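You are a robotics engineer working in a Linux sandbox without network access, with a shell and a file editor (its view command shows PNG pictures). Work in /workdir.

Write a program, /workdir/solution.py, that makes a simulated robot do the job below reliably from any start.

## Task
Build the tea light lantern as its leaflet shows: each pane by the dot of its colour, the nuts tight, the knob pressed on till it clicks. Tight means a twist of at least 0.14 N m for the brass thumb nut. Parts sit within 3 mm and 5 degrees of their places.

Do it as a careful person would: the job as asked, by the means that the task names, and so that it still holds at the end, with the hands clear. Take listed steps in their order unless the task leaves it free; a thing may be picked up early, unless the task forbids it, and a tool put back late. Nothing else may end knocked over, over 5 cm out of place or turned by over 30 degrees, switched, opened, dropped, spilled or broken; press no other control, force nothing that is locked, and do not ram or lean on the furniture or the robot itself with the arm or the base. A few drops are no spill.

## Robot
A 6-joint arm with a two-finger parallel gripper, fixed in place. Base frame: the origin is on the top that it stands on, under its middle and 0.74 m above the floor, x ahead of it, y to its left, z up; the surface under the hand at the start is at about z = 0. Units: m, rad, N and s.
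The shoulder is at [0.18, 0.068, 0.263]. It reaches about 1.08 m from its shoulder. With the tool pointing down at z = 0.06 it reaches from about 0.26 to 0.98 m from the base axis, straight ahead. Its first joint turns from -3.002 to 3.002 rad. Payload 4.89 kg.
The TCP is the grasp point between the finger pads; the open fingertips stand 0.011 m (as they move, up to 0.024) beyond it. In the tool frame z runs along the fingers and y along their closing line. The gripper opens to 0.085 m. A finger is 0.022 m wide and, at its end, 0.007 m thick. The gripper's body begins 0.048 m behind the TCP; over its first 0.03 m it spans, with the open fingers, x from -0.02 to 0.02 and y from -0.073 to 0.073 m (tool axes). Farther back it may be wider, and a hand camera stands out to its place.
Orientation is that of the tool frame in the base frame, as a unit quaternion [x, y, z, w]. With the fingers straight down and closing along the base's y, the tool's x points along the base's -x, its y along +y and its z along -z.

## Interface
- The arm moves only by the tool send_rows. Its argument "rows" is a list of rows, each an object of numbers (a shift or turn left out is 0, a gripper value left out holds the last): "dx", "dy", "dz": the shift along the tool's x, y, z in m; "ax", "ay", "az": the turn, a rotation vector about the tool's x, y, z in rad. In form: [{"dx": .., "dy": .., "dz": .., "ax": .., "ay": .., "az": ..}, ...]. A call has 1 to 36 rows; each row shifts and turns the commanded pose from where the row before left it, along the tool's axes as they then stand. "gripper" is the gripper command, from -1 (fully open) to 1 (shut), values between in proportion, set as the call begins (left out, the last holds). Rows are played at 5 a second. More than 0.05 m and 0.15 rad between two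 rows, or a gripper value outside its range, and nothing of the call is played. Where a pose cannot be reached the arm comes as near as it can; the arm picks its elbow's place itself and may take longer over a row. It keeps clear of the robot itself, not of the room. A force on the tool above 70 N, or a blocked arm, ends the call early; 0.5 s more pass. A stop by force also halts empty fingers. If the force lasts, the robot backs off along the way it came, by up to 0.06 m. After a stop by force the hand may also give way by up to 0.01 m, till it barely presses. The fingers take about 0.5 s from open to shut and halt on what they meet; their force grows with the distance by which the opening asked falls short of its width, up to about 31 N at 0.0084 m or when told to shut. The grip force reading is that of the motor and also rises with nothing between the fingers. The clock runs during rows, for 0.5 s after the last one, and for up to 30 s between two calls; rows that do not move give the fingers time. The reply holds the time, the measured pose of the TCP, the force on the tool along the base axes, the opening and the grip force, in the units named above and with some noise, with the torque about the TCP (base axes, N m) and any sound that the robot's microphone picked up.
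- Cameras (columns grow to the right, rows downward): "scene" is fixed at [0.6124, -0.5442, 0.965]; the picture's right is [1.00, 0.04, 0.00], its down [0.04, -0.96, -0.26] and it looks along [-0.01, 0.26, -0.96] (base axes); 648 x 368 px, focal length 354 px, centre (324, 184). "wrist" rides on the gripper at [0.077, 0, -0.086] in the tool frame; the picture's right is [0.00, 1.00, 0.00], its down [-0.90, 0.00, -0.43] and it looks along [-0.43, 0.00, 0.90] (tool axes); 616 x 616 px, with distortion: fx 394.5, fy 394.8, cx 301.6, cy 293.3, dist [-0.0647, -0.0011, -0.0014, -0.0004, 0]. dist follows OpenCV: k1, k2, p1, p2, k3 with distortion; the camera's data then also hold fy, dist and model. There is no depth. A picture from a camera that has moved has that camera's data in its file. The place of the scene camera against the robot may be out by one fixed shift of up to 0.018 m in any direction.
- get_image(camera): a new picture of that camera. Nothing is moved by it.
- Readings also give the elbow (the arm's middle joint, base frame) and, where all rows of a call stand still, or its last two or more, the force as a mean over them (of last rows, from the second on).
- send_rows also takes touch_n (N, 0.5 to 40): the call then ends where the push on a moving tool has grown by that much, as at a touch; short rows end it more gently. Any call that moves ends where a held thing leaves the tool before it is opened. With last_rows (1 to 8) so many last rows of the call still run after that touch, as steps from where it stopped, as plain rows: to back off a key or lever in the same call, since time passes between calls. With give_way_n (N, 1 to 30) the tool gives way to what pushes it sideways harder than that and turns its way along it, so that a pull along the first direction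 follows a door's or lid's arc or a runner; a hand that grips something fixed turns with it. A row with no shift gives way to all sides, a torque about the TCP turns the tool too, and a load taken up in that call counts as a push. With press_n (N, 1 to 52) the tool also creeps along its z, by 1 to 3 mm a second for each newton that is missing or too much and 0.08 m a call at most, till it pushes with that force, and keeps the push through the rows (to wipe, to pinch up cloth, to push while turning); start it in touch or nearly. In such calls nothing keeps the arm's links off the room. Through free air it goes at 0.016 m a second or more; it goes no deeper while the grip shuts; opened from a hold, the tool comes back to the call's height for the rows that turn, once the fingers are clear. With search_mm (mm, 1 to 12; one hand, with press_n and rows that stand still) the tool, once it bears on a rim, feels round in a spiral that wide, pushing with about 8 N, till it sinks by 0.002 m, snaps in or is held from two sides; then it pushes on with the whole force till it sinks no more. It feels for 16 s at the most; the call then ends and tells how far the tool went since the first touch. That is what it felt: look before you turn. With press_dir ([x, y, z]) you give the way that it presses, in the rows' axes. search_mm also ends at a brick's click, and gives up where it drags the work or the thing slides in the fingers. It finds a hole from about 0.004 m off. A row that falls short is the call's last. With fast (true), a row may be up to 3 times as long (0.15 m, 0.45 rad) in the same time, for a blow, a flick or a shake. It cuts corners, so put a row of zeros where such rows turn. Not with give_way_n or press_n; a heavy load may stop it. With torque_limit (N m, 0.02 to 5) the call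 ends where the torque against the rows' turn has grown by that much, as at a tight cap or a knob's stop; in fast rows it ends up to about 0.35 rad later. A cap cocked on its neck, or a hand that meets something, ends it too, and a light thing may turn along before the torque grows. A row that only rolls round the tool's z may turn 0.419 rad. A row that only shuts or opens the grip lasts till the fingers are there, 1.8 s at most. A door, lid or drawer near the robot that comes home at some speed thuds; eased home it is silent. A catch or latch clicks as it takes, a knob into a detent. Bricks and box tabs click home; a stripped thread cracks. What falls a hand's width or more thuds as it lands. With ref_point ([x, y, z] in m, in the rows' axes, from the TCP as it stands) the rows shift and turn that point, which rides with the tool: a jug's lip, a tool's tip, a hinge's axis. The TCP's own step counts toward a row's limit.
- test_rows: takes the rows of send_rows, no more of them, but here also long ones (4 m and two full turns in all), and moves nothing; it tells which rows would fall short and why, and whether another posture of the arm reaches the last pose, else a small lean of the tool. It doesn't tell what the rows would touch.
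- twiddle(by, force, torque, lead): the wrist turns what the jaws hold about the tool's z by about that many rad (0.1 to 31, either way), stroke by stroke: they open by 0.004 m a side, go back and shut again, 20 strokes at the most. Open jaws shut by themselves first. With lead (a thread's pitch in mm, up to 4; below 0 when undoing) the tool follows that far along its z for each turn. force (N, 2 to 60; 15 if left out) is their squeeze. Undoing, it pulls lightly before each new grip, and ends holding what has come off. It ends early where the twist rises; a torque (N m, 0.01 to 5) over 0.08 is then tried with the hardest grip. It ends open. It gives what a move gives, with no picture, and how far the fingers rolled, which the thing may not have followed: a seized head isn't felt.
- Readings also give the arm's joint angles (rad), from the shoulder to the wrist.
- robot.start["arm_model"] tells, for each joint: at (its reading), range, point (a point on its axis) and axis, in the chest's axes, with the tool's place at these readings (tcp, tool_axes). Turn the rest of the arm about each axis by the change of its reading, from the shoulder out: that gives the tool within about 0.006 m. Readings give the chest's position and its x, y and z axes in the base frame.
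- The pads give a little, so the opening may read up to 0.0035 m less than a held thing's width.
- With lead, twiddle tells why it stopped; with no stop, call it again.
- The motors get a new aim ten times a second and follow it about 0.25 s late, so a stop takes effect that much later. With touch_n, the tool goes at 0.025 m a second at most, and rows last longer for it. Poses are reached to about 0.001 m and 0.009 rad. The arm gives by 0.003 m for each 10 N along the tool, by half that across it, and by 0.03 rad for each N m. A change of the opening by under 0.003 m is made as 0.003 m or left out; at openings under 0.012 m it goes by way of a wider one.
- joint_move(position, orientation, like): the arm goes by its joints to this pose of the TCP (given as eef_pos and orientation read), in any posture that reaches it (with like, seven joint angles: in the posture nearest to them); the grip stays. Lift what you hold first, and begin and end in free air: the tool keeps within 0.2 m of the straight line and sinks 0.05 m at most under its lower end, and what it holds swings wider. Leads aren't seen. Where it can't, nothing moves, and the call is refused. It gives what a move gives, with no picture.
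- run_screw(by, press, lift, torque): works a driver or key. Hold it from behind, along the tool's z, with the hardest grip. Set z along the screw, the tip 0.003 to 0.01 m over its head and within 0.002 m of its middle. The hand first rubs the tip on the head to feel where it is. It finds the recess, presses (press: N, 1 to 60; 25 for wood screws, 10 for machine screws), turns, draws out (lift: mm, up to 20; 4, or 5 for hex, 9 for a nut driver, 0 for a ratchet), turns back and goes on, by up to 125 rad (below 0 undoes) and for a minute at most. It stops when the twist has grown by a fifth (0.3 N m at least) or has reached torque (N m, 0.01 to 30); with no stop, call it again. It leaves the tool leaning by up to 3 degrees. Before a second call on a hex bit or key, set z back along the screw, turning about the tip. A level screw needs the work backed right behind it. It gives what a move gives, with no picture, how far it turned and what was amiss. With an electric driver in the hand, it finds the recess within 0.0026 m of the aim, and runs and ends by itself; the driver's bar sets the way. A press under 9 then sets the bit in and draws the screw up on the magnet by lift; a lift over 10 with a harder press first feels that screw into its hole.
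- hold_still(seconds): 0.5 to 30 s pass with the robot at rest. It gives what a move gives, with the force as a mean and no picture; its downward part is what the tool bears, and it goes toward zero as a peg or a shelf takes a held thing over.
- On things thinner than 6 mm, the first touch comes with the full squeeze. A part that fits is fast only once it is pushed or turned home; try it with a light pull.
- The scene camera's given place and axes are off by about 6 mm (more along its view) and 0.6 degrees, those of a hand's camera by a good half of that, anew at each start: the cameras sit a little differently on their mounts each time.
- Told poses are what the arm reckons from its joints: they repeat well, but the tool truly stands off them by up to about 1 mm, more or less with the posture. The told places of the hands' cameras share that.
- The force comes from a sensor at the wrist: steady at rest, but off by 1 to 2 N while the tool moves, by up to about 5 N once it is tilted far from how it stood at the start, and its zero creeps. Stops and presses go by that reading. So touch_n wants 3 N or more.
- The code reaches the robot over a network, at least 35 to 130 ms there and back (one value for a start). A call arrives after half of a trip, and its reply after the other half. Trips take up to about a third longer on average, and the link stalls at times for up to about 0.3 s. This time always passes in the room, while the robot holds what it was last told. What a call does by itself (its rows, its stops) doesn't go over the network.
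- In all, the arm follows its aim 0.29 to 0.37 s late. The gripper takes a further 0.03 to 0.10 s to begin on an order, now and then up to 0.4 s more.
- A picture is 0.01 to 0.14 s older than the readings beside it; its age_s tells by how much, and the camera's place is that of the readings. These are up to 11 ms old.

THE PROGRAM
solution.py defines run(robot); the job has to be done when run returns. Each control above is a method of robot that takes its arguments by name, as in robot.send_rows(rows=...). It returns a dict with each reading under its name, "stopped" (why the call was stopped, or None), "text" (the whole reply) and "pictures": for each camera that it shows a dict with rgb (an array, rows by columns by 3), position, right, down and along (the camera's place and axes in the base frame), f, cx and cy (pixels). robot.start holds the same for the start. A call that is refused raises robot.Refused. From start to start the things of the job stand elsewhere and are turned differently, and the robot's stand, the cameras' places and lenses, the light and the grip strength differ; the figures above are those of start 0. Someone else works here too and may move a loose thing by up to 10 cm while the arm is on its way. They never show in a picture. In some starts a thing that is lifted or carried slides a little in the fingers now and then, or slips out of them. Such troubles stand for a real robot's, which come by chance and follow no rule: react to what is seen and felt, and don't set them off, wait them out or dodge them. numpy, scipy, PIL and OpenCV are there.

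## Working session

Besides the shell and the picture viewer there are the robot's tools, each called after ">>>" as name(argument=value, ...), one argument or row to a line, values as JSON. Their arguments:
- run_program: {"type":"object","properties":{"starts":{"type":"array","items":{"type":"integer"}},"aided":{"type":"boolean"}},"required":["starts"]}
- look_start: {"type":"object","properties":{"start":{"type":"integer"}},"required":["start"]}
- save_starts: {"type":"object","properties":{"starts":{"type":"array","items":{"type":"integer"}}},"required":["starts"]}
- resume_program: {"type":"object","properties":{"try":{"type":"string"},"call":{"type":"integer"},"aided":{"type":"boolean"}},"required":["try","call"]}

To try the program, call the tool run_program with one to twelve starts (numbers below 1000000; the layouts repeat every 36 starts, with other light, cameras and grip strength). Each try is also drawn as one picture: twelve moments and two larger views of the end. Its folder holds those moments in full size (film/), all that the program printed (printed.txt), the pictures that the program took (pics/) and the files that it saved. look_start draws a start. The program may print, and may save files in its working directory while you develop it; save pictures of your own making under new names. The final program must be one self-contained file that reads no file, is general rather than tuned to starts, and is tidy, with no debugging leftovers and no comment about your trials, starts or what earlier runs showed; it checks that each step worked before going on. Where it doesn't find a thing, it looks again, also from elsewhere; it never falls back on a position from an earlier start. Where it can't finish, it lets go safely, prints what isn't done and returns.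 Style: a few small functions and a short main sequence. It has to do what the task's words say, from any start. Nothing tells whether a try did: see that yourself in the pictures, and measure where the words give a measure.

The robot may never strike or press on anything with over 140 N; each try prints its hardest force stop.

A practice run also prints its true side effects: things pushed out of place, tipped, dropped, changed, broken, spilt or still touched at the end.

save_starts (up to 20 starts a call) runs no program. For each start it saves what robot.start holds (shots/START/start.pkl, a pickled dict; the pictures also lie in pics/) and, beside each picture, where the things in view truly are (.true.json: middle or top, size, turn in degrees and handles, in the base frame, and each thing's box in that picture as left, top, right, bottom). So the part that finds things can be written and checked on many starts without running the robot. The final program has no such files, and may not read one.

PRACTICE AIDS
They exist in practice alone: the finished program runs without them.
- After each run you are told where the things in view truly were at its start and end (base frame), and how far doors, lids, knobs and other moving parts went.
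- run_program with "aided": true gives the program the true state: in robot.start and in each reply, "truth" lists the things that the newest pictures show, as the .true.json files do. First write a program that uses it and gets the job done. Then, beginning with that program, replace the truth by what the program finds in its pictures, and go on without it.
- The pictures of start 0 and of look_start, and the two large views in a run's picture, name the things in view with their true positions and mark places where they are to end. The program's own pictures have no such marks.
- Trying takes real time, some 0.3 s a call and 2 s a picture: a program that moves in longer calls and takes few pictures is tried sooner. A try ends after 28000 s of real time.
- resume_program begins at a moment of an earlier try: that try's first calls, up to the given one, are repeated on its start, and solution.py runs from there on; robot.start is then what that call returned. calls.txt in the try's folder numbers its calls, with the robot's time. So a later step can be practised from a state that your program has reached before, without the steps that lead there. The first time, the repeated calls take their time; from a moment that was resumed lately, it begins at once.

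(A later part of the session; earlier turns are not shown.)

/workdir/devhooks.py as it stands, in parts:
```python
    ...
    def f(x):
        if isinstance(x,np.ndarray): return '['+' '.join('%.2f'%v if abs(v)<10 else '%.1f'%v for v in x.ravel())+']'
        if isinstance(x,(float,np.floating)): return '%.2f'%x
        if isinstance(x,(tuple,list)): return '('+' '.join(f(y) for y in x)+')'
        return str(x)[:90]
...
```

```bash
cd /workdir && cat src/e_bench.py src/f_work.py
```

```text
# ---------------------------------------------------------------- the bench

# The loose parts: how many there are of each and how high they stand before the work begins.
KIT = {FRAME: (1, 12), COWL: (1, 0), POST: (4, 0), **{pane: (1, 6) for pane in PANES},
       HOLDER: (1, 0), COASTER: (1, 0), TEA_LIGHT: (1, 0), NUT: (4, 0), KNOB: (1, 0)}
GOOD_FIT, FAIR_FIT, POOR_FIT = 0.42, 0.33, 0.24
HEADROOM = 20


class Bench:
    """The arm, its camera and what they know of the things on the table."""

    def __init__(self, robot):
        self.robot, self.arm = robot, Arm(robot)
        self.told_seat = inv(self.arm.pose) @ camera_pose(robot.start["pictures"]["wrist"])
        self.seat, self.wood = self.told_seat, WOOD
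        self.lantern = Thing(Lantern(), flat(z=-1000))
        self.overview, self.loose, self.bumps, self.dots = [], [], [], {}
        self.held = self.hold = self.imprint = self.origin = None

    def things(self, but=None):
        return [thing for thing in [self.lantern, *self.loose] if thing is not but]

    def missing(self):
        present = [thing.shape for thing in self.loose + self.lantern.shape.parts]
        return [shape for shape, (count, _) in KIT.items() if present.count(shape) < count]

    def look(self):
        reply = self.robot.get_image(camera="wrist")
        picture = reply["pictures"]["wrist"]
        view = View(picture, camera_pose(picture) @ inv(self.told_seat), self.seat, self.arm.gap, self.wood)
        if self.held:
            self.held.pose = view.tool @ self.hold
        snap(self, view, reply)  # dev
        return view

    def move(self, *goals, **options):
        """Moves the tool and tells whether it arrived; notices when a held thing is lost on the way."""
        arrived = self.arm.move(*goals, **options)
        if not arrived: note("    stop", self.arm.pose[:3, 3], "gap", self.arm.gap, self.arm.reply["stopped"], self.arm.sounds[-30:])  # dev
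        if self.held and (self.arm.empty() or "left the tool" in (self.arm.reply["stopped"] or "")):
            lost, self.held = self.held, None
            self.loose.remove(lost)
            note("SLIP", lost.shape.name, "at", (self.arm.pose @ self.hold - self.origin)[:3, 3], self.arm.asked, self.arm.gap, self.arm.reply["grasp_force"])  # dev
            raise Trouble(f"the {lost.shape.name} slipped out of the fingers")
        return arrived

    def safe_height(self, way):
        """How high the tool has to be for the hand and its load to clear everything along a way."""
        points = np.vstack([*fingers(0), *fingers(FULL_GAP), HAND_BODY])
        if self.held:
            points = np.vstack([points, apply(self.hold, self.held.shape.edges[:, :3])])
        poses = [way[0]] + [tool for start, end in zip(way, way[1:]) for tool in between(start, end, 2000, 0.3)]
        return self.lantern.shape.top() + HEADROOM - min((points @ tool[2, :3]).min() for tool in poses)

    def route(self, goal):
        """Waypoints to a pose over the top of everything, or None where the arm cannot go there."""
        start = self.arm.aim
        if not reachable(goal):
            return None
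        if norm(goal[:2, 3] - start[:2, 3]) < 15 and norm(turn_of(inv(goal) @ start)) < 0.15:
            return [goal] if self.arm.can_pass(goal) else None
        turn = wrap(bearing(goal[:2, 3]) - bearing(start[:2, 3]))
        middle = bearing(start[:2, 3]) + turn / 2
        for detour in ([], [pointing(heading(middle) * 520 + UP * max(start[2, 3], goal[2, 3]), middle)],
                       [flat(yaw=turn / 3) @ start], [flat(yaw=-turn / 3) @ goal],
                       [flat(yaw=turn / 3) @ start, pointing(heading(middle) * 560, middle)]):
            height = self.safe_height([start, *detour, goal])
            way = [raised(tool, max(0, height - tool[2, 3])) for tool in (start, *detour, goal)] + [goal]
            if self.arm.can_pass(*way):
                return way
        return None

    def travel(self, goal):
        way = self.route(goal)
        return way is not None and self.move(*way)

    def look_at(self, point, distance, yaw, leans=(-15, 0, -30, 15, 30)):
        """A picture with a point a little above its middle, from the first lean that the arm can take."""
        for lean in leans:
            tool = pointing((0, 0, 0), yaw, lean * DEG)
            tool[:3, 3] = point - apply(tool @ self.seat, (0, -0.12 * distance, distance))
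            if self.travel(raised(tool, max(0, self.safe_height([tool]) - tool[2, 3]))):
                return self.look()
        note("    no view of", point, distance, yaw)  # dev
        return None

    def find_base(self, guess):
        """Looks for the base, beginning at a bearing and going on to both sides."""
        for turn in (0, 25, -25, 55, -55, 90, -90, 125, -125):
            yaw = guess + turn * DEG
            if not self.travel(pointing(heading(yaw) * 480 + UP * 380, yaw)):
                continue
            view = self.look()
            for spot in spots([view], BASE, heading(yaw) * 650, 500, 0, 2):
                place, score = search([view], self.lantern.shape, flat(*spot), 25)
                if FAIR_FIT < score < 0.55 and (closer := self.look_at(spot, 380, bearing(spot))):
                    place, score = search([closer], self.lantern.shape, place, 25)
                note("base", place[:2, 3], score)  # dev
                if score > (GOOD_FIT if self.dots else 0.55):
                    return place
        raise Trouble("the base was not found")

    def study_base(self):
        """Looks at the base from all round: that gives the camera's seat, the wood's tone and the dots."""
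        top = apply(self.lantern.pose, UP * PLATE_TOP)
        ways = [(0, -15), (-75, 10), (-160, -15), (60, 10), (130, -15)]
        views = [self.look_at(top, 285, bearing(top) + yaw * DEG, (lean, 0, -25)) for yaw, lean in ways]
        views = [view for view in views if view]
        if len(views) < 3:
            raise Trouble("the base could not be seen from all round")
        correction, place = calibrate(views, self.lantern.pose)
        for view in views:
            view.pose = view.tool @ self.seat @ correction
        note("seat", correction[:3, 3], turn_of(correction) * 1000, place[:3, 3], yaw_of(place) / DEG, [match([view], BASE, place, 0)[1] for view in views])  # dev
        if min(match([view], BASE, place, 0)[1] for view in views) < 0.5:
            raise Trouble("the base could not be measured")
        self.seat, self.lantern.pose = self.seat @ correction, flat(*place[:3, 3], yaw_of(place))
        change = tone(views, place, np.vstack([circle(radius) for radius in (115, 135, 155)]), 0)
        self.wood, self.overview = self.wood + change, views
        for view in views:
            view.tones -= change
        tones = np.array([tone(views, place, circle(3, DOT * x, DOT * y, 8), PLATE_TOP)[1:] for x, y in SIDES])
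        order = min(itertools.permutations(DOT_TONES), key=lambda names: norm(tones - [DOT_TONES[n] for n in names]))
        self.dots = {colour: side for side, colour in enumerate(order)}

    def locate_lantern(self, view):
        """Measures where the lantern stands now; looks for it where it has been moved."""
        before = self.lantern.pose
        place, score = locate([view], self.lantern.shape, before, self.loose, 5)
        note("  lantern", (inv(before) @ place)[:3, 3], yaw_of(inv(before) @ place) / DEG, score)  # dev
        if score > POOR_FIT:
            self.lantern.pose = place
            return
        show(view, self.lantern.shape, place)  # dev
        self.lantern.pose = nearest_turn(self.find_base(bearing(before[:2, 3])), before, BASE.period)
        raise Trouble("the lantern had been moved")

    def survey(self, shift=0):
        """Takes pictures of the whole work area and finds the parts in them."""
        yaw, distance = bearing(self.lantern.pose[:2, 3]), norm(self.lantern.pose[:2, 3])
        stations = [(distance + 130, -150, 10), (distance / 2 + 170, -150, -10), (290, -130, -25),
                    (290, 130, -25), (distance / 2 + 170, 150, -10), (distance + 130, 150, 10)]
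        views = [self.look_at(heading(yaw) * (ahead - shift) + heading(yaw + PI / 2) * (aside - shift), 450, yaw,
                              (lean, lean - 15, lean + 15)) for ahead, aside, lean in stations]
        views = [view for view in views if view]
        self.overview = self.overview[:5] + views
        self.spot_parts(views)
        for shape in self.missing():
            for spot in self.leads(views, shape)[:3]:
                if shape in self.missing():
                    self.review(spot)

    def leads(self, views, shape):
        """The places that have a shape's colour and no known thing."""
        found = spots(views, shape, self.lantern.pose[:3, 3], 560, KIT[shape][1], KIT[shape][0] + 3)
        return [spot for spot in found
                if all(thing.distance(spot + UP * shape.height / 2) > 0 for thing in self.things())]

    def spot_parts(self, views):
        """Adds the missing parts that the pictures show."""
        for shape in self.missing():
            for spot in self.leads(views, shape):
                nearest = facing(views, spot + UP * shape.height / 2)
                if not nearest or shape not in self.missing():
                    continue
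                place, score = search(nearest, shape, flat(*spot), max(10, shape.radius / 2), self.things())
                part = Thing(shape, place)
                note("spot", shape.name, place[:2, 3], round(yaw_of(place) / DEG), score, has_colour(nearest, shape, place))  # dev
                if score > GOOD_FIT and has_colour(nearest, shape, place) and all(
                        thing.distance(part.middle()) > 3 for thing in self.things()):
                    self.loose.append(part)

    def recognise(self, views, thing, reach):
        """Measures a loose thing anew; forgets it where the pictures do not show it at its place."""
        others = self.things(but=thing)
        if thing.shape in PANES:
            others.append(Thing(RACK, flat(*thing.pose[:2, 3], 0, yaw_of(thing.pose))))
        place, score = locate(views, thing.shape, thing.pose, others, reach)
        note("  see", thing.shape.name, (inv(thing.pose) @ place)[:3, 3], turn_of(inv(thing.pose) @ place) / DEG, score, colour_share(views, thing.shape.colour, apply(place, thing.shape.inside))[0].mean())  # dev
        show(views[0], thing.shape, place)  # dev
        if score > FAIR_FIT and has_colour(views, thing.shape, place):
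            thing.pose = flat(*apply(place, 7 * UP)[:2], place[2, 3], yaw_of(place))
            return True
        self.loose.remove(thing)
        return False

    def review(self, point):
        """Looks at a place from two sides, and brings up to date what is known of the things round it."""
        point = np.array([*point[:2], 20])
        views = [self.look_at(point, 340, bearing(point) + turn, (-10, 5, -25, 20, 35)) for turn in (-0.6, 0.6)]
        views = [view for view in views if view]
        self.overview = self.overview[:11] + self.overview[11:][-4:] + views
        for thing in list(self.loose):
            if norm(thing.middle() - point) < 150 and len(facing(views, thing.middle())) == 2:
                self.recognise(views, thing, 8)
        self.spot_parts(views)

    def find(self, shape):
        """The loose part of a shape that lies nearest to the middle of the arm's range."""
        for shift in (0, 80, -80, None):
            known = [thing for thing in self.loose if thing.shape is shape]
            if known:
                return min(known, key=lambda thing: abs(norm(thing.pose[:2, 3]) - 600))
            if shift is not None:
                self.survey(shift)
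        raise Trouble(f"no {shape.name} was found")


# ---------------------------------------------------------------- choosing grasps and places

# For each shape: its width between the pads, the height of the fingertips on it, the least height of their corners.
GRIPS = {COASTER: (56, 6.5, 1.5), HOLDER: (44, 6.5, 1.5), TEA_LIGHT: (38, 12, 8), POST: (20, 54, 50),
         **{pane: (3, 50, 46) for pane in PANES}, FRAME: (31, 1, 1), NUT: (22, 5, 1.5), COWL: (28, 24, 22),
         KNOB: (24, 8, 3)}
FRAME_WALL = 45.8
SPARE = 18
SPIRAL = [(0, 0), (0, 1.1), (0, -1.1), (1.2, 0), (-1.2, 0), *circle(2.1, count=8)]


def hand_points(tool, gap):
    return apply(tool, np.vstack([*fingers(round(gap)), HAND_BODY]))


def clearance(points, things):
    """How near the points come to any of the things."""
    gaps = [30.0]
    for thing in things:
        near = norm(points[:, :2] - thing.pose[:2, 3], axis=1) < thing.shape.radius + 30
        gaps.extend(thing.distance(points[near]))
    return min(gaps)


def doubt(points, views):
    """Grows with the points behind which no picture has shown the bare table; those near the table count most."""
    points = points[points[:, 2] < 250][::3]
    unseen = colour_share(views, "table", points)[0] == 0
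    return 4 * np.average(unseen, weights=np.where(points[:, 2] < 120, 3, 1)) + np.log1p(unseen @ (points[:, 2] < 40))


def strain(tool):
    """Grows as a pose nears the end of the arm's range or the robot's own body."""
    first, roll, spare = posture(tool)
    wrist = norm((tool[:2, 3] - WRIST_TO_TCP * tool[:2, 2]) - (FIRST_AXIS, 0))
    return abs(roll) / 8 + max(0, 295 - wrist) / 4 + max(0, -1.88 - first) * 40 + max(0, 10 - spare) / 5


def grasps(thing):
    """Tool poses that would hold a standing thing, each with its lean."""
    shape = thing.shape
    width, tips, corners = GRIPS[shape]
    yaws = np.arange(0, 2 * PI, PI if shape in PANES else PI / 2 if shape.period else PI / 12)
    asides = (FRAME_WALL, -FRAME_WALL) if shape is FRAME else (0,)
    for lean, yaw, aside in itertools.product(np.arange(-54, 55, 6) * DEG, yaws, asides):
        behind = -np.clip(lean * 25, -14, 14) if shape in PANES else 0
        height = max(tips, corners + 11 * abs(np.sin(lean)))
        yield thing.pose @ flat(yaw=yaw) @ pointing((behind, aside, height), 0, lean) @ flat(z=-fingertip(width)), lean


def placings(bench, shape, hold, seat):
    """The turns in which a thing held like this can be set on its seat; the best comes first."""
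    found = []
    first = 0 if shape.period else -yaw_of(inv(hold))
    for yaw in first + np.arange(0, 2 * PI, shape.period or PI / 4):
        tool = bench.lantern.pose @ seat @ flat(yaw=yaw) @ inv(hold)
        upright = tilt_of(tool) > PI - 3 * DEG
        if reachable(tool) and reachable(raised(tool, 140 - seat[2, 3])) and (upright or shape is not NUT):
            room = clearance(hand_points(tool, GRIPS[shape][0] + 8), [bench.lantern])
            if room > 1.2:
                found.append((max(0, 5 - room) + strain(tool), yaw))
    return [seat @ flat(yaw=yaw) for _, yaw in sorted(found)]


def sight_line(bench, tool, thing):
    """Points on the way from the camera to a thing."""
    return np.linspace((tool @ bench.seat)[:3, 3], thing.middle(), 16)


def blocked_before(bench, tool):
    """How often the fingers have met something in about this pose."""
    return sum(norm((tool - bump)[:3, 3]) < 30 and abs(tool[:3, 1] @ bump[:3, 1]) > 0.9 for bump in bench.bumps)


def plan_grasp(bench, thing, seat):
    """The best grasp that the arm can get to, and the way to the pose from which to look first."""
    opening = GRIPS[thing.shape][0] + SPARE
    others, ranked = bench.things(but=thing), []
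    for tool, lean in grasps(thing):
        if reachable(tool) and reachable(raised(tool, bench.lantern.shape.top() + HEADROOM + 5)):
            points = hand_points(tool, opening)
            room = min(clearance(points, others), clearance(apply(tool, HAND_BODY), others) - 6)
            if room > 1 and points[:, 2].min() > 0.5:
                hidden = sum(max(0, 10 - clearance(sight_line(bench, raised(tool, z), thing), others)) for z in (0, 80))
                cost = (abs(lean) * 12 + doubt(points, bench.overview) + max(0, 12 - room) / 5 + strain(tool)
                        + hidden / 8 * (thing.shape not in PANES) + 4 * blocked_before(bench, tool))
                ranked.append((cost, len(ranked), tool))
    ranked = [(cost + 6 * (rank >= 24 or not placings(bench, thing.shape, inv(tool) @ thing.pose, seat)), rank, tool)
              for rank, (cost, _, tool) in enumerate(sorted(ranked)[:120])]
    for cost, _, tool in sorted(ranked):
        way = bench.route(raised(tool, 80))
        if way and bench.arm.can_pass(*way, tool):
            note("grasp", thing.shape.name, tool[:3, 3], "cost", cost, "rank", _, "posture", np.array(posture(tool)), "lean", (PI - tilt_of(tool)) / DEG, "way", len(way))  # dev
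            return tool, way
    raise Trouble(f"the {thing.shape.name} is out of reach")


def free_places(bench):
    """Poses on the bare table at which the held thing can be put down and taken up again; the best comes first."""
    thing, found = bench.held, []
    thing.pose = bench.arm.pose @ bench.hold
    others = bench.things(but=thing)
    middle = bearing(bench.lantern.pose[:2, 3])
    for distance, yaw in itertools.product(range(400, 740, 25), middle + np.arange(-0.8, 0.8, 0.05)):
        spot = heading(yaw) * distance
        patch = spot + np.c_[np.vstack([circle((thing.shape.radius + 25) * k, count=16) for k in (0.2, 0.6, 1)]),
                             np.zeros(48)]
        if colour_share(bench.overview, "table", patch)[0].min() < 0.3 or clearance(patch + UP * 5, others) < 10:
            continue
        place = flat(*spot, yaw + PI - yaw_of(inv(bench.hold)))
        points = hand_points(place @ inv(bench.hold), GRIPS[thing.shape][0] + SPARE)
        cost = (norm(spot - thing.pose[:3, 3]) / 300 + 2 * doubt(points, bench.overview)
                - clearance(points, others) / 10 + strain(place @ inv(bench.hold)))
        found.append((cost, len(found), place))
    return [place for _, _, place in sorted(found)[:12]]


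# ---------------------------------------------------------------- handling

def approach(bench, thing, seat):
    """Goes over a loose thing and measures it from there; gives the tool pose for the grasp."""
    shape, planned = thing.shape, thing.pose
    tool, way = plan_grasp(bench, thing, seat)
    if not bench.move(*way, gripper=-1.0):
        raise Trouble(f"the way to the {shape.name} was blocked")
    views = []
    for aside in (45, -45) if shape in PANES else (0,):
        if aside:
            bench.move(way[-1] @ flat(y=aside, z=-15))
        views.append(bench.look())
    if not bench.recognise(views, thing, 8):
        raise Trouble(f"the {shape.name} has gone from its place")
    if abs(yaw_of(inv(planned) @ thing.pose)) > 0.3:
        return approach(bench, thing, seat)
    return thing.pose @ inv(planned) @ tool


def pick(bench, thing, seat):
    """Takes a loose thing, after a last look with the fingers round it, and lifts it."""
    arm, shape = bench.arm, thing.shape
    width, tips, _ = GRIPS[shape]
    tool = approach(bench, thing, seat)
    arm.grip(width + SPARE)
    bench.move(raised(tool, 80))
    arrived = bench.move(raised(tool, shape.height - tips + 8), step=5, touch_n=6)
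    arm.settle()
    if not (arrived and bench.move(tool, step=4, touch_n=6)):
        bench.bumps.append(tool)
        raise Trouble(f"the fingers met something beside the {shape.name}")
    arm.settle()
    if shape not in PANES:
        before = thing.pose
        if not bench.recognise([bench.look()], thing, 5) or norm((thing.pose - before)[:3, 3]) > 3:
            raise Trouble(f"the {shape.name} has gone from its place")
    arm.grip(width - (2 if shape is TEA_LIGHT else 5))
    note("  closed", width, arm.asked, arm.gap, arm.reply["grasp_force"])  # dev
    if arm.empty() or arm.gap > width + 2:
        arm.grip(width + SPARE)
        raise Trouble(f"the fingers did not close on the {shape.name}")
    take_hold(bench, thing)
    bench.move(raised(arm.aim, 25), step=8)


def take_hold(bench, thing):
    """Measures how the fingers have closed on a thing."""
    view, shape = bench.look(), thing.shape
    place = view.tool @ squared(shape, inv(view.tool) @ thing.pose)
    if shape not in PANES:
        along_pads = flat(*place[:3, 3], bearing(view.tool[:3, 1]) + PI / 2)
        place = refine([view], shape, place, (2, 0, 0, 0, 0, 0), bench.things(but=thing), along_pads)
    note("  hold moved", view.tool[:3, :3].T @ (place - thing.pose)[:3, 3], turn_of(inv(thing.pose) @ place) / DEG, match([view], shape, place, 0)[1])  # dev
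    bench.held, bench.hold, bench.origin = thing, inv(view.tool) @ place, place
    bench.imprint = Imprint(view, shape, place)


def squared(shape, hold):
    """A hold as the shut pads enforce it: midway between them, with its faces flat on them."""
    closing = np.round(hold[1, :3]) if shape.period else unit(hold[1, :3] * (1, 1, 0))
    pads = flat(z=12)
    hold = pads @ pose(turn=swing(hold[:3, :3] @ closing, np.array([0, 1.0, 0]))) @ inv(pads) @ hold
    hold[1, 3] = np.sign(hold[1, 3]) * FRAME_WALL * (shape is FRAME)
    return hold


def check_hold(bench, view):
    """Notices where the held thing has slid in the fingers."""
    hold, score = follow(view, bench.imprint, bench.hold)
    slide = view.tool[:3, :3] @ (hold - bench.hold)[:3, 3]
    note("  hold", (hold - bench.hold)[:3, 3], turn_of(hold @ inv(bench.hold)) / DEG, score, "gap", bench.arm.gap)  # dev
    show(view, bench.held.shape, view.tool @ hold)  # dev
    if score > GOOD_FIT and (norm(slide[:2]) > 1.3 or abs(slide[2]) > 2):
        note("  SLID")  # dev
        bench.hold = hold
    bench.held.pose = view.tool @ bench.hold


def line_up(bench, goal):
    """Brings the held thing's foot exactly to a pose."""
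    arm = bench.arm
    bench.move(goal @ inv(bench.hold), step=15)
    for _ in range(5):
        miss = (goal - arm.pose @ bench.hold)[:3, 3]
        if abs(miss[:2]).max() < 0.58:
            break
        bench.move(pose(np.round(miss) * (1, 1, 0)) @ arm.aim)
    note("  miss", miss, _)  # dev


def foot_height(bench):
    return (bench.arm.pose @ bench.hold)[2, 3] - bench.lantern.pose[2, 3]


def lower(bench, height, step, force):
    """Lowers the held thing's foot to a height; tells whether it got there without touching."""
    depth = foot_height(bench) - height
    arrived = depth < 0.5 or bench.move(raised(bench.arm.aim, -depth), step=step, touch_n=force)
    note("  lower", height, arrived, "foot", (inv(bench.lantern.pose) @ bench.arm.pose @ bench.hold)[:3, 3], np.array(bench.arm.reply["ft_force"]))  # dev
    return arrived


def sink(bench, entry, floor):
    """Feels the held thing in past an entry and down onto a floor; tells whether it rests there."""
    if lower(bench, max(entry - 4, floor + 1), 1, 4) and lower(bench, floor + 6, 3.5, 6):
        lower(bench, floor - 6, 1, 6)
    if floor + 1.5 < foot_height(bench) < max(entry - 3, floor + 4):
        lower(bench, floor - 6, 1, 10)
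    return abs(foot_height(bench) - floor) < 2.3


def sight(bench):
    view = bench.look()
    if bench.held.shape not in PANES:
        check_hold(bench, view)
    bench.locate_lantern(view)


def insert(bench, seat, entry):
    """Sets the held thing on its seat, feeling round in a spiral where it catches on the rim."""
    shape = bench.held.shape
    over = raised(seat, entry + 5 - seat[2, 3])
    high = raised(seat, bench.lantern.shape.top() + HEADROOM - seat[2, 3])
    if not bench.travel(bench.lantern.pose @ high @ inv(bench.hold)):
        raise Trouble("the way to the lantern was blocked")
    sight(bench)
    bench.move(bench.lantern.pose @ high @ inv(bench.hold))
    if not bench.move(bench.lantern.pose @ raised(over, 3) @ inv(bench.hold), step=4, touch_n=5):
        raise Trouble(f"the {shape.name} met something over the lantern")
    for attempt, offset in enumerate(SPIRAL[:5] if shape in PANES else SPIRAL):
        if attempt % 3 == 0:
            sight(bench)
        line_up(bench, bench.lantern.pose @ over @ flat(*offset))
        if sink(bench, entry, seat[2, 3]):
            return
        stuck_inside = shape in PANES and foot_height(bench) < entry - 20
        bench.move(raised(bench.arm.aim, entry + 5 - foot_height(bench)), step=8)
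        if stuck_inside:
            break
    raise Trouble(f"the {shape.name} would not go into its place")


def release(bench):
    """Opens the fingers a little and draws them up, clear of the thing."""
    thing, bench.held = bench.held, None
    thing.pose = bench.arm.pose @ bench.hold
    bench.arm.grip(GRIPS[thing.shape][0] + 8)
    bench.move(raised(bench.arm.aim, 10), raised(bench.arm.aim, 70))
    bench.arm.grip(FULL_GAP)


def touch_down(bench, places):
    """Lowers the held thing onto the first of the places that the arm can get to, and gives that place."""
    for place in places:
        if bench.travel(raised(place, 35) @ inv(bench.hold)):
            note("touch down", bench.held.shape.name, place[:3, 3])  # dev
            line_up(bench, raised(place, 30))
            if lower(bench, place[2, 3] + 6, 3, 5):
                lower(bench, place[2, 3] - 12, 1, 5)
            return place
    raise Trouble(f"there is no place to put the {bench.held.shape.name} down")


def set_down(bench):
    """Puts the held thing on the bare table, or a pane back into its rack."""
    thing = bench.held
    place = touch_down(bench, [bench.origin] if thing.shape in PANES else free_places(bench) + [bench.origin])
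    release(bench)
    thing.pose = flat(*thing.pose[:2, 3], place[2, 3], yaw_of(place))


def square_up(bench):
    """Stands the held pane on the table between loose fingers and grips it anew, straight from above."""
    arm, shape = bench.arm, bench.held.shape
    place = flat(*touch_down(bench, free_places(bench))[:3, 3], bearing(arm.aim[:3, 1]) - PI / 2)
    tool = place @ pointing(UP * (GRIPS[shape][1] + fingertip(0)), 0)
    thing, bench.held = bench.held, None
    arm.grip(12)
    bench.move(tool, step=4, turn_step=0.06)
    arm.settle()
    arm.grip(0)
    bench.held, bench.hold = thing, squared(shape, inv(arm.pose) @ place)
    bench.move(raised(arm.aim, 30), step=8)
    view = bench.look()
    place = max((thing.pose @ flat(x) for x in np.arange(-14, 14, 0.5)),
                key=lambda trial: match([view], PANE_CORNER, trial, 0)[1])
    place = refine([view], PANE_CORNER, place, (1, 0, 0, 0, 0, 0))
    note("  squared up", (inv(thing.pose) @ place)[:3, 3], match([view], PANE_CORNER, place, 0)[1], len(view.edges(PANE_CORNER, place)[0]))  # dev
    bench.hold = inv(view.tool) @ place


def regrip(bench):
    (square_up if bench.held.shape in PANES else set_down)(bench)


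def press_home(bench, seat):
    """Presses on the knob with the shut fingers, harder each time; tells whether it clicked."""
    arm = bench.arm
    top = bench.lantern.pose @ raised(seat, KNOB.height + fingertip(0))
    tool = min((pointing(top[:3, 3], yaw_of(top) + yaw) for yaw in (0, PI)), key=strain)
    arm.grip(0)
    if not bench.travel(raised(tool, 12)):
        raise Trouble("the way to the knob was blocked")
    arm.settle()
    bench.move(raised(tool, -5), step=1.5, touch_n=4)
    for force in (12, 22, 32, 42, 50):
        if "snap" not in arm.sounds:
            arm.act(bench.robot.send_rows(rows=[{"dz": 0.0}] * 8, press_n=force))
            note("  press", force, arm.pose[2, 3] - tool[2, 3], arm.reply["ft_force"], arm.sounds)  # dev
    bench.move(raised(arm.aim, 70))
    arm.grip(FULL_GAP)
    return "snap" in arm.sounds


def screw_down(bench):
    """Turns the held nut down its rod until it is tight."""
    rolled = 0
    for _ in range(6):
        reply = bench.arm.act(bench.robot.twiddle(by=DEV_BY, force=15, torque=0.2, lead=1))
        rolled += reply["fingers rolled"]
        note("  twiddle", rolled, foot_height(bench), reply["stopped"], bench.arm.sounds)  # dev
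        if DEV_BY < 20: return True  # dev
        if reply["stopped"] and "torque asked" in reply["stopped"]:
            return foot_height(bench) < NUT_SEAT + 2.5
    return False
```

```bash
cd /workdir && cat src/g_main.py devhooks.py dev.py tr.py ed.py; ls runs; free -m; nproc
```

```text
# ---------------------------------------------------------------- the job

NUT_SEAT = 105
ATTEMPTS = 7


def leaflet(dots):
    """The steps in their order: the part, its seat on the base and the height at which it begins to go in."""
    return [(COASTER, flat(z=17), 20), (HOLDER, flat(z=25.5), 30), (TEA_LIGHT, flat(z=27.5), 39),
            *[(POST, flat(x, y, 17, k * PI / 2), ROD_TOP) for k, (x, y) in enumerate(CORNERS)],
            *[(pane, flat(yaw=dots[pane.colour] * PI / 2) @ flat(ROD, 0, 20.5, PI / 2), 95) for pane in PANES],
            (FRAME, flat(z=95), ROD_TOP),
            *[(NUT, flat(*CORNERS[k], 111), ROD_TOP) for k in (0, 2, 1, 3)],
            (COWL, flat(z=98), 105), (KNOB, flat(z=141.5), 148)]


def get_bearings(bench):
    """Finds the base, starting where the scene camera looks, and then the loose parts."""
    scene = camera_pose(bench.robot.start["pictures"]["scene"])
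    guess = bearing(scene[:3, 3] - scene[:3, 2] * scene[2, 3] / scene[2, 2])
    for attempts_left in (2, 1, 0):
        bench.lantern.pose = bench.find_base(guess)
        try:
            bench.study_base()
            break
        except Trouble:
            if not attempts_left:
                raise
    bench.survey()


def take(bench, shape, seat):
    """Gets a part into the fingers so that it can be set on its seat; gives the seat in the turn that suits."""
    for _ in range(4):
        if not bench.held:
            pick(bench, bench.find(shape), seat)
        for turned_seat in placings(bench, shape, bench.hold, seat):
            if bench.route(bench.lantern.pose @ turned_seat @ inv(bench.hold)):
                return turned_seat
        regrip(bench)
    raise Trouble(f"no grasp of the {shape.name} suits its place")


def fit_part(bench, shape, seat, entry):
    """One step of the leaflet."""
    seat = take(bench, shape, seat)
    note("  seat", seat[:3, 3], yaw_of(seat) / DEG)  # dev
    thing = bench.held
    bench.arm.sounds = ""
    insert(bench, seat, entry)
    done = True
    if shape is NUT:
        done, seat = screw_down(bench), raised(seat, NUT_SEAT - seat[2, 3])
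    release(bench)
    bench.loose.remove(thing)
    if shape is KNOB:
        done = press_home(bench, seat)
    view = bench.look()
    place, score = match([view], shape, bench.lantern.pose @ seat, 2, others=bench.things())
    note("  left", done, (inv(bench.lantern.pose @ seat) @ place)[:3, 3], score, has_colour([view], shape, place))  # dev
    show(view, shape, place)  # dev
    if not done:
        raise Trouble(f"the {shape.name} is not home")
    bench.lantern.shape.add(shape, seat)


def recover(bench):
    """Makes a fresh start: a held thing is gripped anew; else the place of the trouble is looked at again."""
    if bench.held:
        regrip(bench)
    else:
        point = bench.arm.pose[:3, 3]
        bench.move(raised(bench.arm.aim, 70))
        bench.arm.grip(FULL_GAP)
        bench.review(point)


def carry_out(bench, step):
    """Does a step, with several fresh starts after trouble."""
    for attempt in range(ATTEMPTS):
        try:
            if attempt:
                recover(bench)
            return fit_part(bench, *step)
        except Trouble as trouble:
            note("TROUBLE", trouble)  # dev
            dev_trouble(bench, trouble)  # dev
            if attempt == ATTEMPTS - 1:
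                raise


def withdraw(bench):
    if bench.held:
        set_down(bench)
    bench.move(raised(bench.arm.aim, max(30, 260 - bench.arm.aim[2, 3])))


def run(robot):
    bench = Bench(robot)
    dev_begin(bench)  # dev
    try:
        if not bench.dots:  # dev
            get_bearings(bench)
        checkpoint(bench)  # dev
        for step in leaflet(bench.dots)[len(bench.lantern.shape.parts):DEV_STOP]:
            carry_out(bench, step)
            checkpoint(bench)  # dev
        print("The lantern is built.")
    except (Trouble, robot.Refused) as trouble:
        print(f"Not done: {trouble}.")
    withdraw(bench)


import pickle as _pk, time as _time, os as _os, glob as _glob
DEV_BY=4; DEV_STOP=99; DEV_RESUME=None
_log=[None]; _t0=_time.time(); _shown=[]; _bench=[None]; _count=[0]; _truth={}
def note(*a):
    if _log[0] is None: _log[0]=open('log.txt','w')
    def f(x):
        if isinstance(x,np.ndarray): return '['+' '.join('%.2f'%v if abs(v)<10 else '%.1f'%v for v in x.ravel())+']'
        if isinstance(x,(float,np.floating)): return '%.2f'%x
        if isinstance(x,(tuple,list)): return '('+' '.join(f(y) for y in x)+')'
        return str(x)[:90]
    t=_bench[0].arm.reply['t'] if _bench[0] else 0
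    print('%4.0f'%t,*map(f,a),file=_log[0],flush=True)
def snap(bench,v,reply):
    _bench[0]=bench; _count[0]+=1; v.number=_count[0]; tr=reply.get('truth')
    v.meta=dict(tool=v.tool,seat=bench.seat,gap=bench.arm.gap,wood=bench.wood,held=bench.held and bench.held.shape.name,hold=bench.hold,t=bench.arm.reply['t'],
        things=[(t.shape.name,t.pose) for t in bench.loose],lantern=bench.lantern.pose,parts=[(t.shape.name,t.pose) for t in bench.lantern.shape.parts],truth=tr)
    _pk.dump(v.meta,open('view%03d.pkl'%_count[0],'wb'))
    if tr and bench.held:
        c=[t for t in (tr['things'] if isinstance(tr,dict) else tr) if bench.held.shape.name in t['name'] and (bench.held.shape is not TEA_LIGHT or 'white' in t['name'])]
        if c and norm(np.array([t['centre'] for t in c])*1000-bench.held.middle(),axis=1).min()<40:
            m=apply(v.tool@bench.hold,UP*(14 if bench.held.shape is TEA_LIGHT else bench.held.shape.height/2)); t=min(c,key=lambda t:norm(np.array(t['centre'])*1000-m))
            note('    v%d truth-est (tool axes)'%v.number,v.tool[:3,:3].T@(np.array(t['centre'])*1000-m),'tilt',t['tilt'])
def show(view,shape,place,others=()):
    p=view.project(apply(place,view.edges(shape,place,others)[0])); q=view.project(apply(place,shape.edges[:,:3]))
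    c=(q.min(0)+q.max(0))/2; h=int(min(308,max(q.max(0)-q.min(0))/2+25)); lo=np.clip(c-h,0,616-2*h).astype(int); z=300/(2*h)
    im=cv2.resize(view.rgb[lo[1]:lo[1]+2*h,lo[0]:lo[0]+2*h,::-1],(300,300),interpolation=cv2.INTER_CUBIC if z>1 else cv2.INTER_AREA)
    for r in (p-lo+.5)*z-.5: cv2.circle(im,tuple(np.round(r*16).astype(int).tolist()),10,(255,255,0),-1,cv2.LINE_AA,4)
    cv2.putText(im,'%s v%d t%.0f'%(shape.name,view.number,_bench[0].arm.reply['t']),(3,14),0,.45,(0,255,0),1)
    _shown.append(1); cv2.imwrite('show%03d.jpg'%len(_shown),im)
_SH={s.name:s for s in [BASE,*KIT]}
def checkpoint(bench):
    bench.robot.hold_still(seconds=0.5); n=len(bench.lantern.shape.parts)
    d=dict(seat=bench.seat,told_seat=bench.told_seat,wood=bench.wood,dots=bench.dots,base=bench.lantern.pose,aim=bench.arm.aim,pose=bench.arm.pose,t=bench.arm.reply['t'],
        loose=[(t.shape.name,t.pose) for t in bench.loose],built=[(t.shape.name,t.pose) for t in bench.lantern.shape.parts],
        overview=[getattr(v,'source',(None,v.number)) for v in bench.overview])
    _pk.dump(d,open('cp_%02d.pkl'%n,'wb')); note('CHECKPOINT',n,'real',_time.time()-_t0,'cpu',_time.process_time(),'MB',__import__('resource').getrusage(0).ru_maxrss//1000)
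def dev_begin(b):
    _bench[0]=b; t=b.robot.start['t']
    if t<1: return
    best=[(abs(d['t']+.6-t)+norm(d['pose'][:3,3]-b.arm.pose[:3,3]),f,d) for f in _glob.glob('/workdir/runs/*/cp_[0-9][0-9].pkl') for d in [_pk.load(open(f,'rb'))]]
    e,path,d=min(best,key=lambda x:x[0]); note('RESUME',path,e); here=_os.path.dirname(path)
    b.arm.aim=d['aim']; b.seat,b.told_seat,b.wood,b.dots=d['seat'],d['told_seat'],d['wood'],d['dots']; b.lantern.pose=d['base']
    b.loose=[Thing(_SH[n],p) for n,p in d['loose']]
    for n,p in d['built']: b.lantern.shape.add(_SH[n],p)
    for src,k in d['overview']:
        v=load_views(src or here,[k])[0]; v.source=(src or here,k); b.overview.append(v)
def dev_trouble(b,trouble):
    _count.append(1)
    if len(_count)>14 or str(trouble).startswith('no ') and str(trouble).endswith('found'): raise SystemExit('dev stop: %s'%trouble)
    if 'slipped' in str(trouble): note(b.arm.reply['text'].replace('\n',' | ')[-89:])
def load_views(d,which=None):
    import json
    fs=[f for f in sorted(_glob.glob(d+'/pics/*_wrist.png'),key=lambda f:int(f.split('/')[-1].split('_')[0]))]; ps=sorted(_glob.glob(d+'/view*.pkl')); fs=fs[len(fs)-len(ps):]; out=[]
    last=_pk.load(open(ps[-1],'rb'))
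    for k,(f,p) in enumerate(zip(fs,ps),1):
        if which is not None and k not in which: continue
        P=json.load(open(f[:-4]+'.json')); P['rgb']=cv2.imread(f)[:,:,::-1].copy(); m=_pk.load(open(p,'rb'))
        v=View(P,m['tool'],last['seat'],m['gap'],last['wood']); v.number=k; v.meta=m; v.things=[Thing(_SH[n],q) for n,q in m['things']]
        if 'lantern' in m:
            v.lantern=Thing(Lantern(),m['lantern'])
            for n,q in m['parts']: v.lantern.shape.add(_SH[n],q)
        out.append(v)
    return out
"""offline helpers"""
import glob,json,pickle,time,os,sys
_src=''.join(open(f).read() for f in sorted(glob.glob('/workdir/src/*.py')))
exec(compile(_src+open('/workdir/devhooks.py').read(),'sol','exec'))
np.set_printoptions(precision=2,suppress=True,linewidth=200)
CAM=np.eye(4); CAM[:3,:3]=np.c_[(0,1,0),(-0.9026,0,-0.4305),(-0.4305,0,0.9026)]; CAM[:3,3]=(76,0.8,-86.9)
def pic(f):
    P=json.load(open(f[:-4]+'.json')); P['rgb']=cv2.imread(f)[:,:,::-1].copy(); return P
def mkview(P,gap=85,mount=np.eye(4),wood=WOOD):
    return View(P,camera_pose(P)@inv(CAM),CAM@mount,gap,wood)
def truth(k):
    out={}
    for c in ('scene','wrist'):
        for t in json.load(open(f'/workdir/shots/{k%36}/pics/000_{c}.true.json'))['things']:
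            out[(t['name'],tuple(t['centre']))]=t
    res=[]
    for t in out.values():
        n=t['name']; S=[s for s in [BASE,COASTER,HOLDER,TEA_LIGHT,POST,FRAME,NUT,COWL,KNOB]+PANES if s.name in n]
        if not S: continue
        res.append(Thing(S[0],flat(t['centre'][0]*1000,t['centre'][1]*1000,t['foot_top_z'][0]*1000,t['yaw']*DEG)))
    return res
def overlay(v,things,z=2,box=None,others=True,size=None):
    pts=[v.project(apply(t.pose,v.edges(t.shape,t.pose,[o for o in things if o is not t] if others else [])[0])) for t in things]
    p=np.vstack(pts) if pts else np.zeros((0,2))
    lo,hi=(np.array([0,0]),np.array([616,616]))
    if box is not None:
        q=v.project(apply(box.pose,box.shape.edges[:,:3])); c=(q.min(0)+q.max(0))/2; h=int(min(308,max(q.max(0)-q.min(0))/2+12))
        lo=np.clip(c-h,0,616-2*h).astype(int); hi=lo+2*h
    if size: z=size/(hi[0]-lo[0])
    im=v.rgb[:,:,::-1].copy()
    cs,_=cv2.findContours(v.open,cv2.RETR_LIST,cv2.CHAIN_APPROX_NONE); cv2.drawContours(im,cs,-1,(0,0,255),1)
    s=int(round((hi[0]-lo[0])*z)); im=cv2.resize(im[lo[1]:hi[1],lo[0]:hi[0]],(s,s),interpolation=cv2.INTER_CUBIC if z>1 else cv2.INTER_AREA)
    for q in (p-lo+.5)*z-.5: cv2.circle(im,tuple(np.round(q*16).astype(int).tolist()),14,(255,255,0),-1,cv2.LINE_AA,4)
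    return im
def sheet(ims,cols,out='/workdir/v/a.png'):
    ims=list(ims)
    while len(ims)%cols: ims.append(ims[0]*0)
    cv2.imwrite(out,np.vstack([np.hstack(ims[i:i+cols]) for i in range(0,len(ims),cols)]))
STARTS=[2,4,7,9,13,14,15,17,19,32,33]
def wrists(k): return [pic(f) for f in sorted(glob.glob(f'/workdir/runs/009_start{k}/pics/*wrist.png'))[-12:]]
import sys,glob,pickle,numpy as np
d,name=sys.argv[1:3]; last=None
for f in sorted(glob.glob(d+'/view*.pkl')):
    m=pickle.load(open(f,'rb')); tr=m['truth']
    if not tr: continue
    c=[t for t in (tr['things'] if isinstance(tr,dict) else tr) if name in t['name']]
    now=[(np.round(np.array(t['centre'])*1000).astype(int).tolist(),t['yaw'],t['tilt']) for t in c]
    if now and now!=last: print(f[-7:-4],round(m['t']),m['held'],round(m['gap']),now); last=now
def sub(p,a,b,n=1):
    s=open(p).read(); assert s.count(a)>=1,(p,a); open(p,'w').write(s.replace(a,b) if n==0 else s.replace(a,b,n))
def swap(p,start,end,new):
    s=open(p).read(); i=s.index(start); j=s.index(end,i) if end else len(s); open(p,'w').write(s[:i]+new+s[j:])
002_start1
004_start0
005_start0
006_start0
007_start0
008_start0
009_start13
009_start14
009_start15
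009_start17
009_start19
009_start2
009_start32
009_start33
009_start4
009_start5
009_start7
009_start9
010_start14
010_start5
010_start9
011_start14
011_start9
012_start0
013_start0
014_start0
015_start0
016_start15
016_start2
016_start33
016_start5
017_start2
018_start2
019_start0
019_start15
020_start1
020_start11
020_start15
020_start2
020_start22
020_start3
020_start33
020_start4
020_start5
020_start6
020_start7
020_start8
               total        used        free      shared  buff/cache   available
Mem:            3984         348        3526          13         339        3636
Swap:              0           0           0
2
```

View /workdir/start0/pics/000_scene.png

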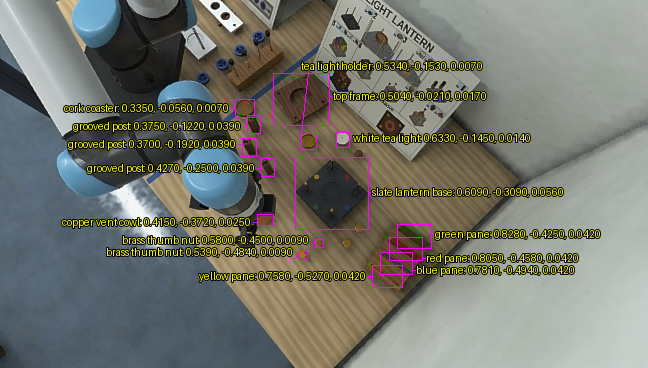

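```bash
cd /workdir && ls runs/020_start15 | head -30; grep -v "truth-est" runs/020_start15/log.txt | tail -50; cat shows.py; python - <<'E'
import json
t=json.load(open('/workdir/shots/0/pics/000_scene.true.json'))
print(t.keys())
for x in t['things']: print(x)
E
```

```text
cp_00.pkl
cp_01.pkl
cp_02.pkl
cp_03.pkl
cp_04.pkl
cp_05.pkl
cp_06.pkl
cp_07.pkl
cp_08.pkl
cp_09.pkl
cp_10.pkl
cp_11.pkl
cp_12.pkl
cp_13.pkl
cp_14.pkl
cp_15.pkl
log.txt
pics
printed.txt
show001.jpg
show002.jpg
show003.jpg
show004.jpg
show005.jpg
show006.jpg
show007.jpg
show008.jpg
show009.jpg
show010.jpg
show011.jpg
 666 CHECKPOINT 13 real 873.93 cpu 50.20 MB 342
 666 grasp nut [753.7 -501.2 29.0] cost 0.06 rank 0 posture [-0.78 -0.26 66.7] lean 0.00 way 3
 673   see nut [0.20 0.26 0.00] [0.00 0.00 0.00] 0.49 1.00
 684   see nut [-0.04 -0.01 0.00] [0.00 0.00 0.00] 0.44 1.00
 686   closed 22 17.00 21.20 20.20
 686   hold moved [0.23 0.43 0.00] [0.01 -0.01 0.00] 0.32
 688   seat [-48.0 -48.0 111.0] -60.01
 691   hold [-0.01 -0.01 -0.02] [0.01 -0.04 0.00] 0.70 gap 21.20
 691   lantern [0.54 0.28 0.00] 0.06 0.47
 695   hold [0.52 -0.03 -0.69] [0.01 0.09 0.00] 0.69 gap 21.20
 695   lantern [-0.48 0.55 0.00] -0.72 0.40
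 697   miss [0.19 0.11 0.49] 0
 699   lower 112.00 True foot [-48.3 -48.1 112.0] [0.10 -0.50 0.70]
 699   lower 117.00 True foot [-48.3 -48.1 112.0] [0.10 -0.50 0.70]
 701     stop [761.4 -387.5 140.1] gap 21.20 stopped in row 6: the force on the tool changed by as much as was asked; the commanded pos 
 701   lower 105.00 False foot [-48.4 -48.4 110.9] [-0.50 -1.40 1.70]
 708   twiddle 0.99 110.71 None 
 712   left True [-0.48 -2.36 0.00] 0.46 True
 712 CHECKPOINT 14 real 942.78 cpu 52.45 MB 342
 712 grasp nut [808.6 -485.0 29.0] cost 0.14 rank 0 posture [-0.73 -0.20 30.1] lean 0.00 way 3
 719   see nut [0.40 0.03 0.00] [0.00 0.00 0.00] 0.49 1.00
 727   see nut [0.10 0.02 0.00] [0.00 0.00 0.00] 0.42 1.00
 729   closed 22 17.00 22.00 20.80
 729   hold moved [0.20 0.44 0.00] [-0.07 0.04 0.00] 0.33
 731   seat [-48.0 48.0 111.0] -59.86
 735   hold [0.52 0.04 -0.73] [-0.01 0.11 -0.00] 0.65 gap 22.00
 735   lantern [-0.92 -0.04 0.00] 0.00 0.49
 739   hold [1.04 0.00 -1.47] [-0.01 0.18 -0.00] 0.66 gap 22.00
 739   lantern [0.35 0.13 0.00] 0.02 0.46
 740   miss [0.05 -0.03 -0.34] 0
 743   lower 112.00 True foot [-48.3 47.9 112.2] [-0.70 -0.70 0.50]
 743   lower 117.00 True foot [-48.3 47.9 112.2] [-0.70 -0.70 0.50]
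 745     stop [702.1 -311.1 140.6] gap 22.00 stopped in row 6: the force on the tool changed by as much as was asked; the commanded pos 
 745   lower 105.00 False foot [-48.0 48.1 110.9] [-0.70 0.00 1.50]
 752   twiddle 0.99 110.74 None 
 756   left True [-0.48 -2.35 0.00] 0.49 True
 756 CHECKPOINT 15 real 1021.88 cpu 54.56 MB 342
 756 grasp nut [859.3 -402.2 27.9] cost 13.97 rank 0 posture [-0.73 1.35 27.1] lean 24.00 way 3
 762   see nut [-0.26 0.06 0.00] [0.00 0.00 0.00] 0.46 1.00
 770     stop [859.4 -402.8 36.9] gap 40.80 stopped in row 6: the force on the tool changed by as much as was asked; the commanded pos 
 770 TROUBLE the fingers met something beside the nut
 781   see nut [0.32 -0.24 0.00] [0.00 0.00 0.00] 0.64 1.00
 781 spot knob [913.0 -295.7] 0 0.51 True
 781 grasp nut [859.4 -402.4 27.9] cost 17.84 rank 0 posture [-0.73 1.35 26.9] lean 24.00 way 3
 788   see nut [-0.38 0.24 0.00] [0.00 0.00 0.00] 0.47 1.00
 797     stop [859.1 -402.7 36.4] gap 40.00 stopped in row 6: the force on the tool changed by as much as was asked; the commanded pos 
 797 TROUBLE the fingers met something beside the nut
 807   see nut [0.27 0.11 0.00] [0.00 0.00 0.00] 0.64 1.00
 807   see knob [-0.11 0.22 0.00] [0.00 0.00 0.00] 0.50 1.00
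 807 grasp nut [859.3 -402.1 27.9] cost 21.88 rank 0 posture [-0.73 1.35 27.2] lean 24.00 way 3
import sys,glob,cv2,numpy as np
d=sys.argv[1]; fs=sorted(glob.glob(d+'/show*.jpg'))
if len(sys.argv)>2: fs=eval('fs[%s]'%sys.argv[2])
ims=[cv2.imread(f) for f in fs]; cols=min(len(ims),int(sys.argv[3]) if len(sys.argv)>3 else 6)
while len(ims)%cols: ims.append(ims[0]*0)
cv2.imwrite('/workdir/v/a.png',np.vstack([np.hstack(ims[i:i+cols]) for i in range(0,len(ims),cols)]))
dict_keys(['time_s', 'things'])
{'name': 'slate lantern base', 'centre': [0.609, -0.309, 0.056], 'size': [0.144, 0.144, 0.112], 'yaw': 137.0, 'tilt': 0, 'foot_top_z': [0.0, 0.112], 'box': [295, 157, 368, 229]}
{'name': 'cork coaster', 'centre': [0.335, -0.056, 0.007], 'size': [0.056, 0.056, 0.013], 'yaw': 75.0, 'tilt': 0, 'foot_top_z': [0.0, 0.013], 'box': [235, 99, 254, 117]}
{'name': 'tea light holder', 'centre': [0.534, -0.153, 0.007], 'size': [0.044, 0.044, 0.013], 'yaw': 152.0, 'tilt': 0, 'foot_top_z': [0.0, 0.013], 'box': [301, 133, 316, 149]}
{'name': 'white tea light', 'centre': [0.633, -0.145, 0.014], 'size': [0.038, 0.038, 0.028], 'yaw': -136.0, 'tilt': 0, 'foot_top_z': [0.0, 0.028], 'box': [336, 132, 349, 147]}
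{'name': 'grooved post', 'centre': [0.375, -0.122, 0.039], 'size': [0.02, 0.02, 0.078], 'yaw': 179.0, 'tilt': 0, 'foot_top_z': [0.0, 0.078], 'box': [247, 115, 260, 133]}
{'name': 'grooved post', 'centre': [0.37, -0.192, 0.039], 'size': [0.02, 0.02, 0.078], 'yaw': -74.0, 'tilt': 0, 'foot_top_z': [0.0, 0.078], 'box': [242, 138, 256, 156]}
{'name': 'grooved post', 'centre': [0.342, -0.241, 0.039], 'size': [0.02, 0.02, 0.078], 'yaw': -51.0, 'tilt': 0, 'foot_top_z': [0.0, 0.078]}
{'name': 'grooved post', 'centre': [0.427, -0.25, 0.039], 'size': [0.02, 0.02, 0.078], 'yaw': -60.0, 'tilt': 0, 'foot_top_z': [0.0, 0.078], 'box': [261, 158, 274, 176]}
{'name': 'red pane', 'centre': [0.805, -0.458, 0.042], 'size': [0.084, 0.003, 0.072], 'yaw': -35.0, 'tilt': 3, 'foot_top_z': [0.006, 0.078], 'box': [389, 237, 422, 260]}
{'name': 'yellow pane', 'centre': [0.758, -0.527, 0.042], 'size': [0.084, 0.003, 0.072], 'yaw': -35.0, 'tilt': 3, 'foot_top_z': [0.006, 0.078], 'box': [372, 265, 402, 287]}
{'name': 'green pane', 'centre': [0.828, -0.425, 0.042], 'size': [0.084, 0.003, 0.072], 'yaw': -35.0, 'tilt': 3, 'foot_top_z': [0.006, 0.078], 'box': [397, 224, 431, 248]}
{'name': 'blue pane', 'centre': [0.781, -0.494, 0.042], 'size': [0.084, 0.003, 0.072], 'yaw': -35.0, 'tilt': 3, 'foot_top_z': [0.006, 0.078], 'box': [380, 252, 412, 274]}
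{'name': 'top frame', 'centre': [0.504, -0.021, 0.017], 'size': [0.122, 0.122, 0.01], 'yaw': -54.0, 'tilt': 0, 'foot_top_z': [0.012, 0.022], 'box': [273, 73, 329, 125]}
{'name': 'copper vent cowl', 'centre': [0.415, -0.372, 0.025], 'size': [0.074, 0.074, 0.05], 'yaw': -25.0, 'tilt': 0, 'foot_top_z': [0.0, 0.05], 'box': [257, 214, 273, 225]}
{'name': 'brass thumb nut', 'centre': [0.539, -0.484, 0.009], 'size': [0.022, 0.022, 0.018], 'yaw': 177.0, 'tilt': 0, 'foot_top_z': [0.0, 0.018], 'box': [299, 251, 307, 259]}
{'name': 'brass thumb nut', 'centre': [0.58, -0.45, 0.009], 'size': [0.022, 0.022, 0.018], 'yaw': -155.0, 'tilt': 0, 'foot_top_z': [0.0, 0.018], 'box': [315, 239, 323, 247]}
```

```bash
cd /workdir && ls runs/020_start15/pics | tail -12; python - <<'E'
import cv2,glob,numpy as np
fs=sorted(glob.glob('/workdir/runs/020_start15/pics/*_wrist.png'),key=lambda f:int(f.split('/')[-1].split('_')[0]))[-4:]
ims=[cv2.imread(f) for f in fs]
cv2.imwrite('/workdir/v/a.png',np.vstack([np.hstack(ims[:2]),np.hstack(ims[2:])]))
E
python - <<'E'
import pickle,glob
fs=sorted(glob.glob('/workdir/runs/020_start15/view*.pkl'))
m=pickle.load(open(fs[-2],'rb'))
tr=m['truth']
for t in (tr['things'] if isinstance(tr,dict) else tr): print(t['name'],t['centre'],t['size'],t['yaw'],t['tilt'])
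E
```

```text
595_wrist.json
595_wrist.png
598_wrist.json
598_wrist.png
602_wrist.json
602_wrist.png
613_wrist.json
613_wrist.png
616_wrist.json
616_wrist.png
620_wrist.json
620_wrist.png
slate lantern base [0.769, -0.32, 0.056] [0.144, 0.144, 0.112] 38.0 0
cork coaster [0.769, -0.319, 0.023] [0.056, 0.056, 0.013] -24.0 0
tea light holder [0.769, -0.319, 0.032] [0.044, 0.044, 0.013] -91.0 0
white tea light [0.768, -0.319, 0.042] [0.038, 0.038, 0.028] 13.0 0
grooved post [0.761, -0.388, 0.056] [0.02, 0.02, 0.078] -143.0 0
grooved post [0.836, -0.329, 0.056] [0.02, 0.02, 0.078] -50.0 0
grooved post [0.777, -0.253, 0.056] [0.02, 0.02, 0.078] 37.0 0
grooved post [0.701, -0.311, 0.056] [0.02, 0.02, 0.078] 128.0 0
red pane [0.799, -0.359, 0.057] [0.084, 0.003, 0.072] 38.0 0
yellow pane [0.807, -0.291, 0.057] [0.084, 0.003, 0.072] 127.0 0
green pane [0.739, -0.282, 0.057] [0.084, 0.003, 0.072] 37.0 0
blue pane [0.731, -0.349, 0.057] [0.084, 0.003, 0.072] 128.0 0
top frame [0.769, -0.32, 0.1] [0.122, 0.122, 0.01] -53.0 0
copper vent cowl [0.528, -0.378, 0.025] [0.074, 0.074, 0.05] -156.0 0
brass thumb nut [0.778, -0.253, 0.12] [0.022, 0.022, 0.018] 152.0 0
brass thumb nut [0.76, -0.387, 0.12] [0.022, 0.022, 0.018] 24.0 0
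```

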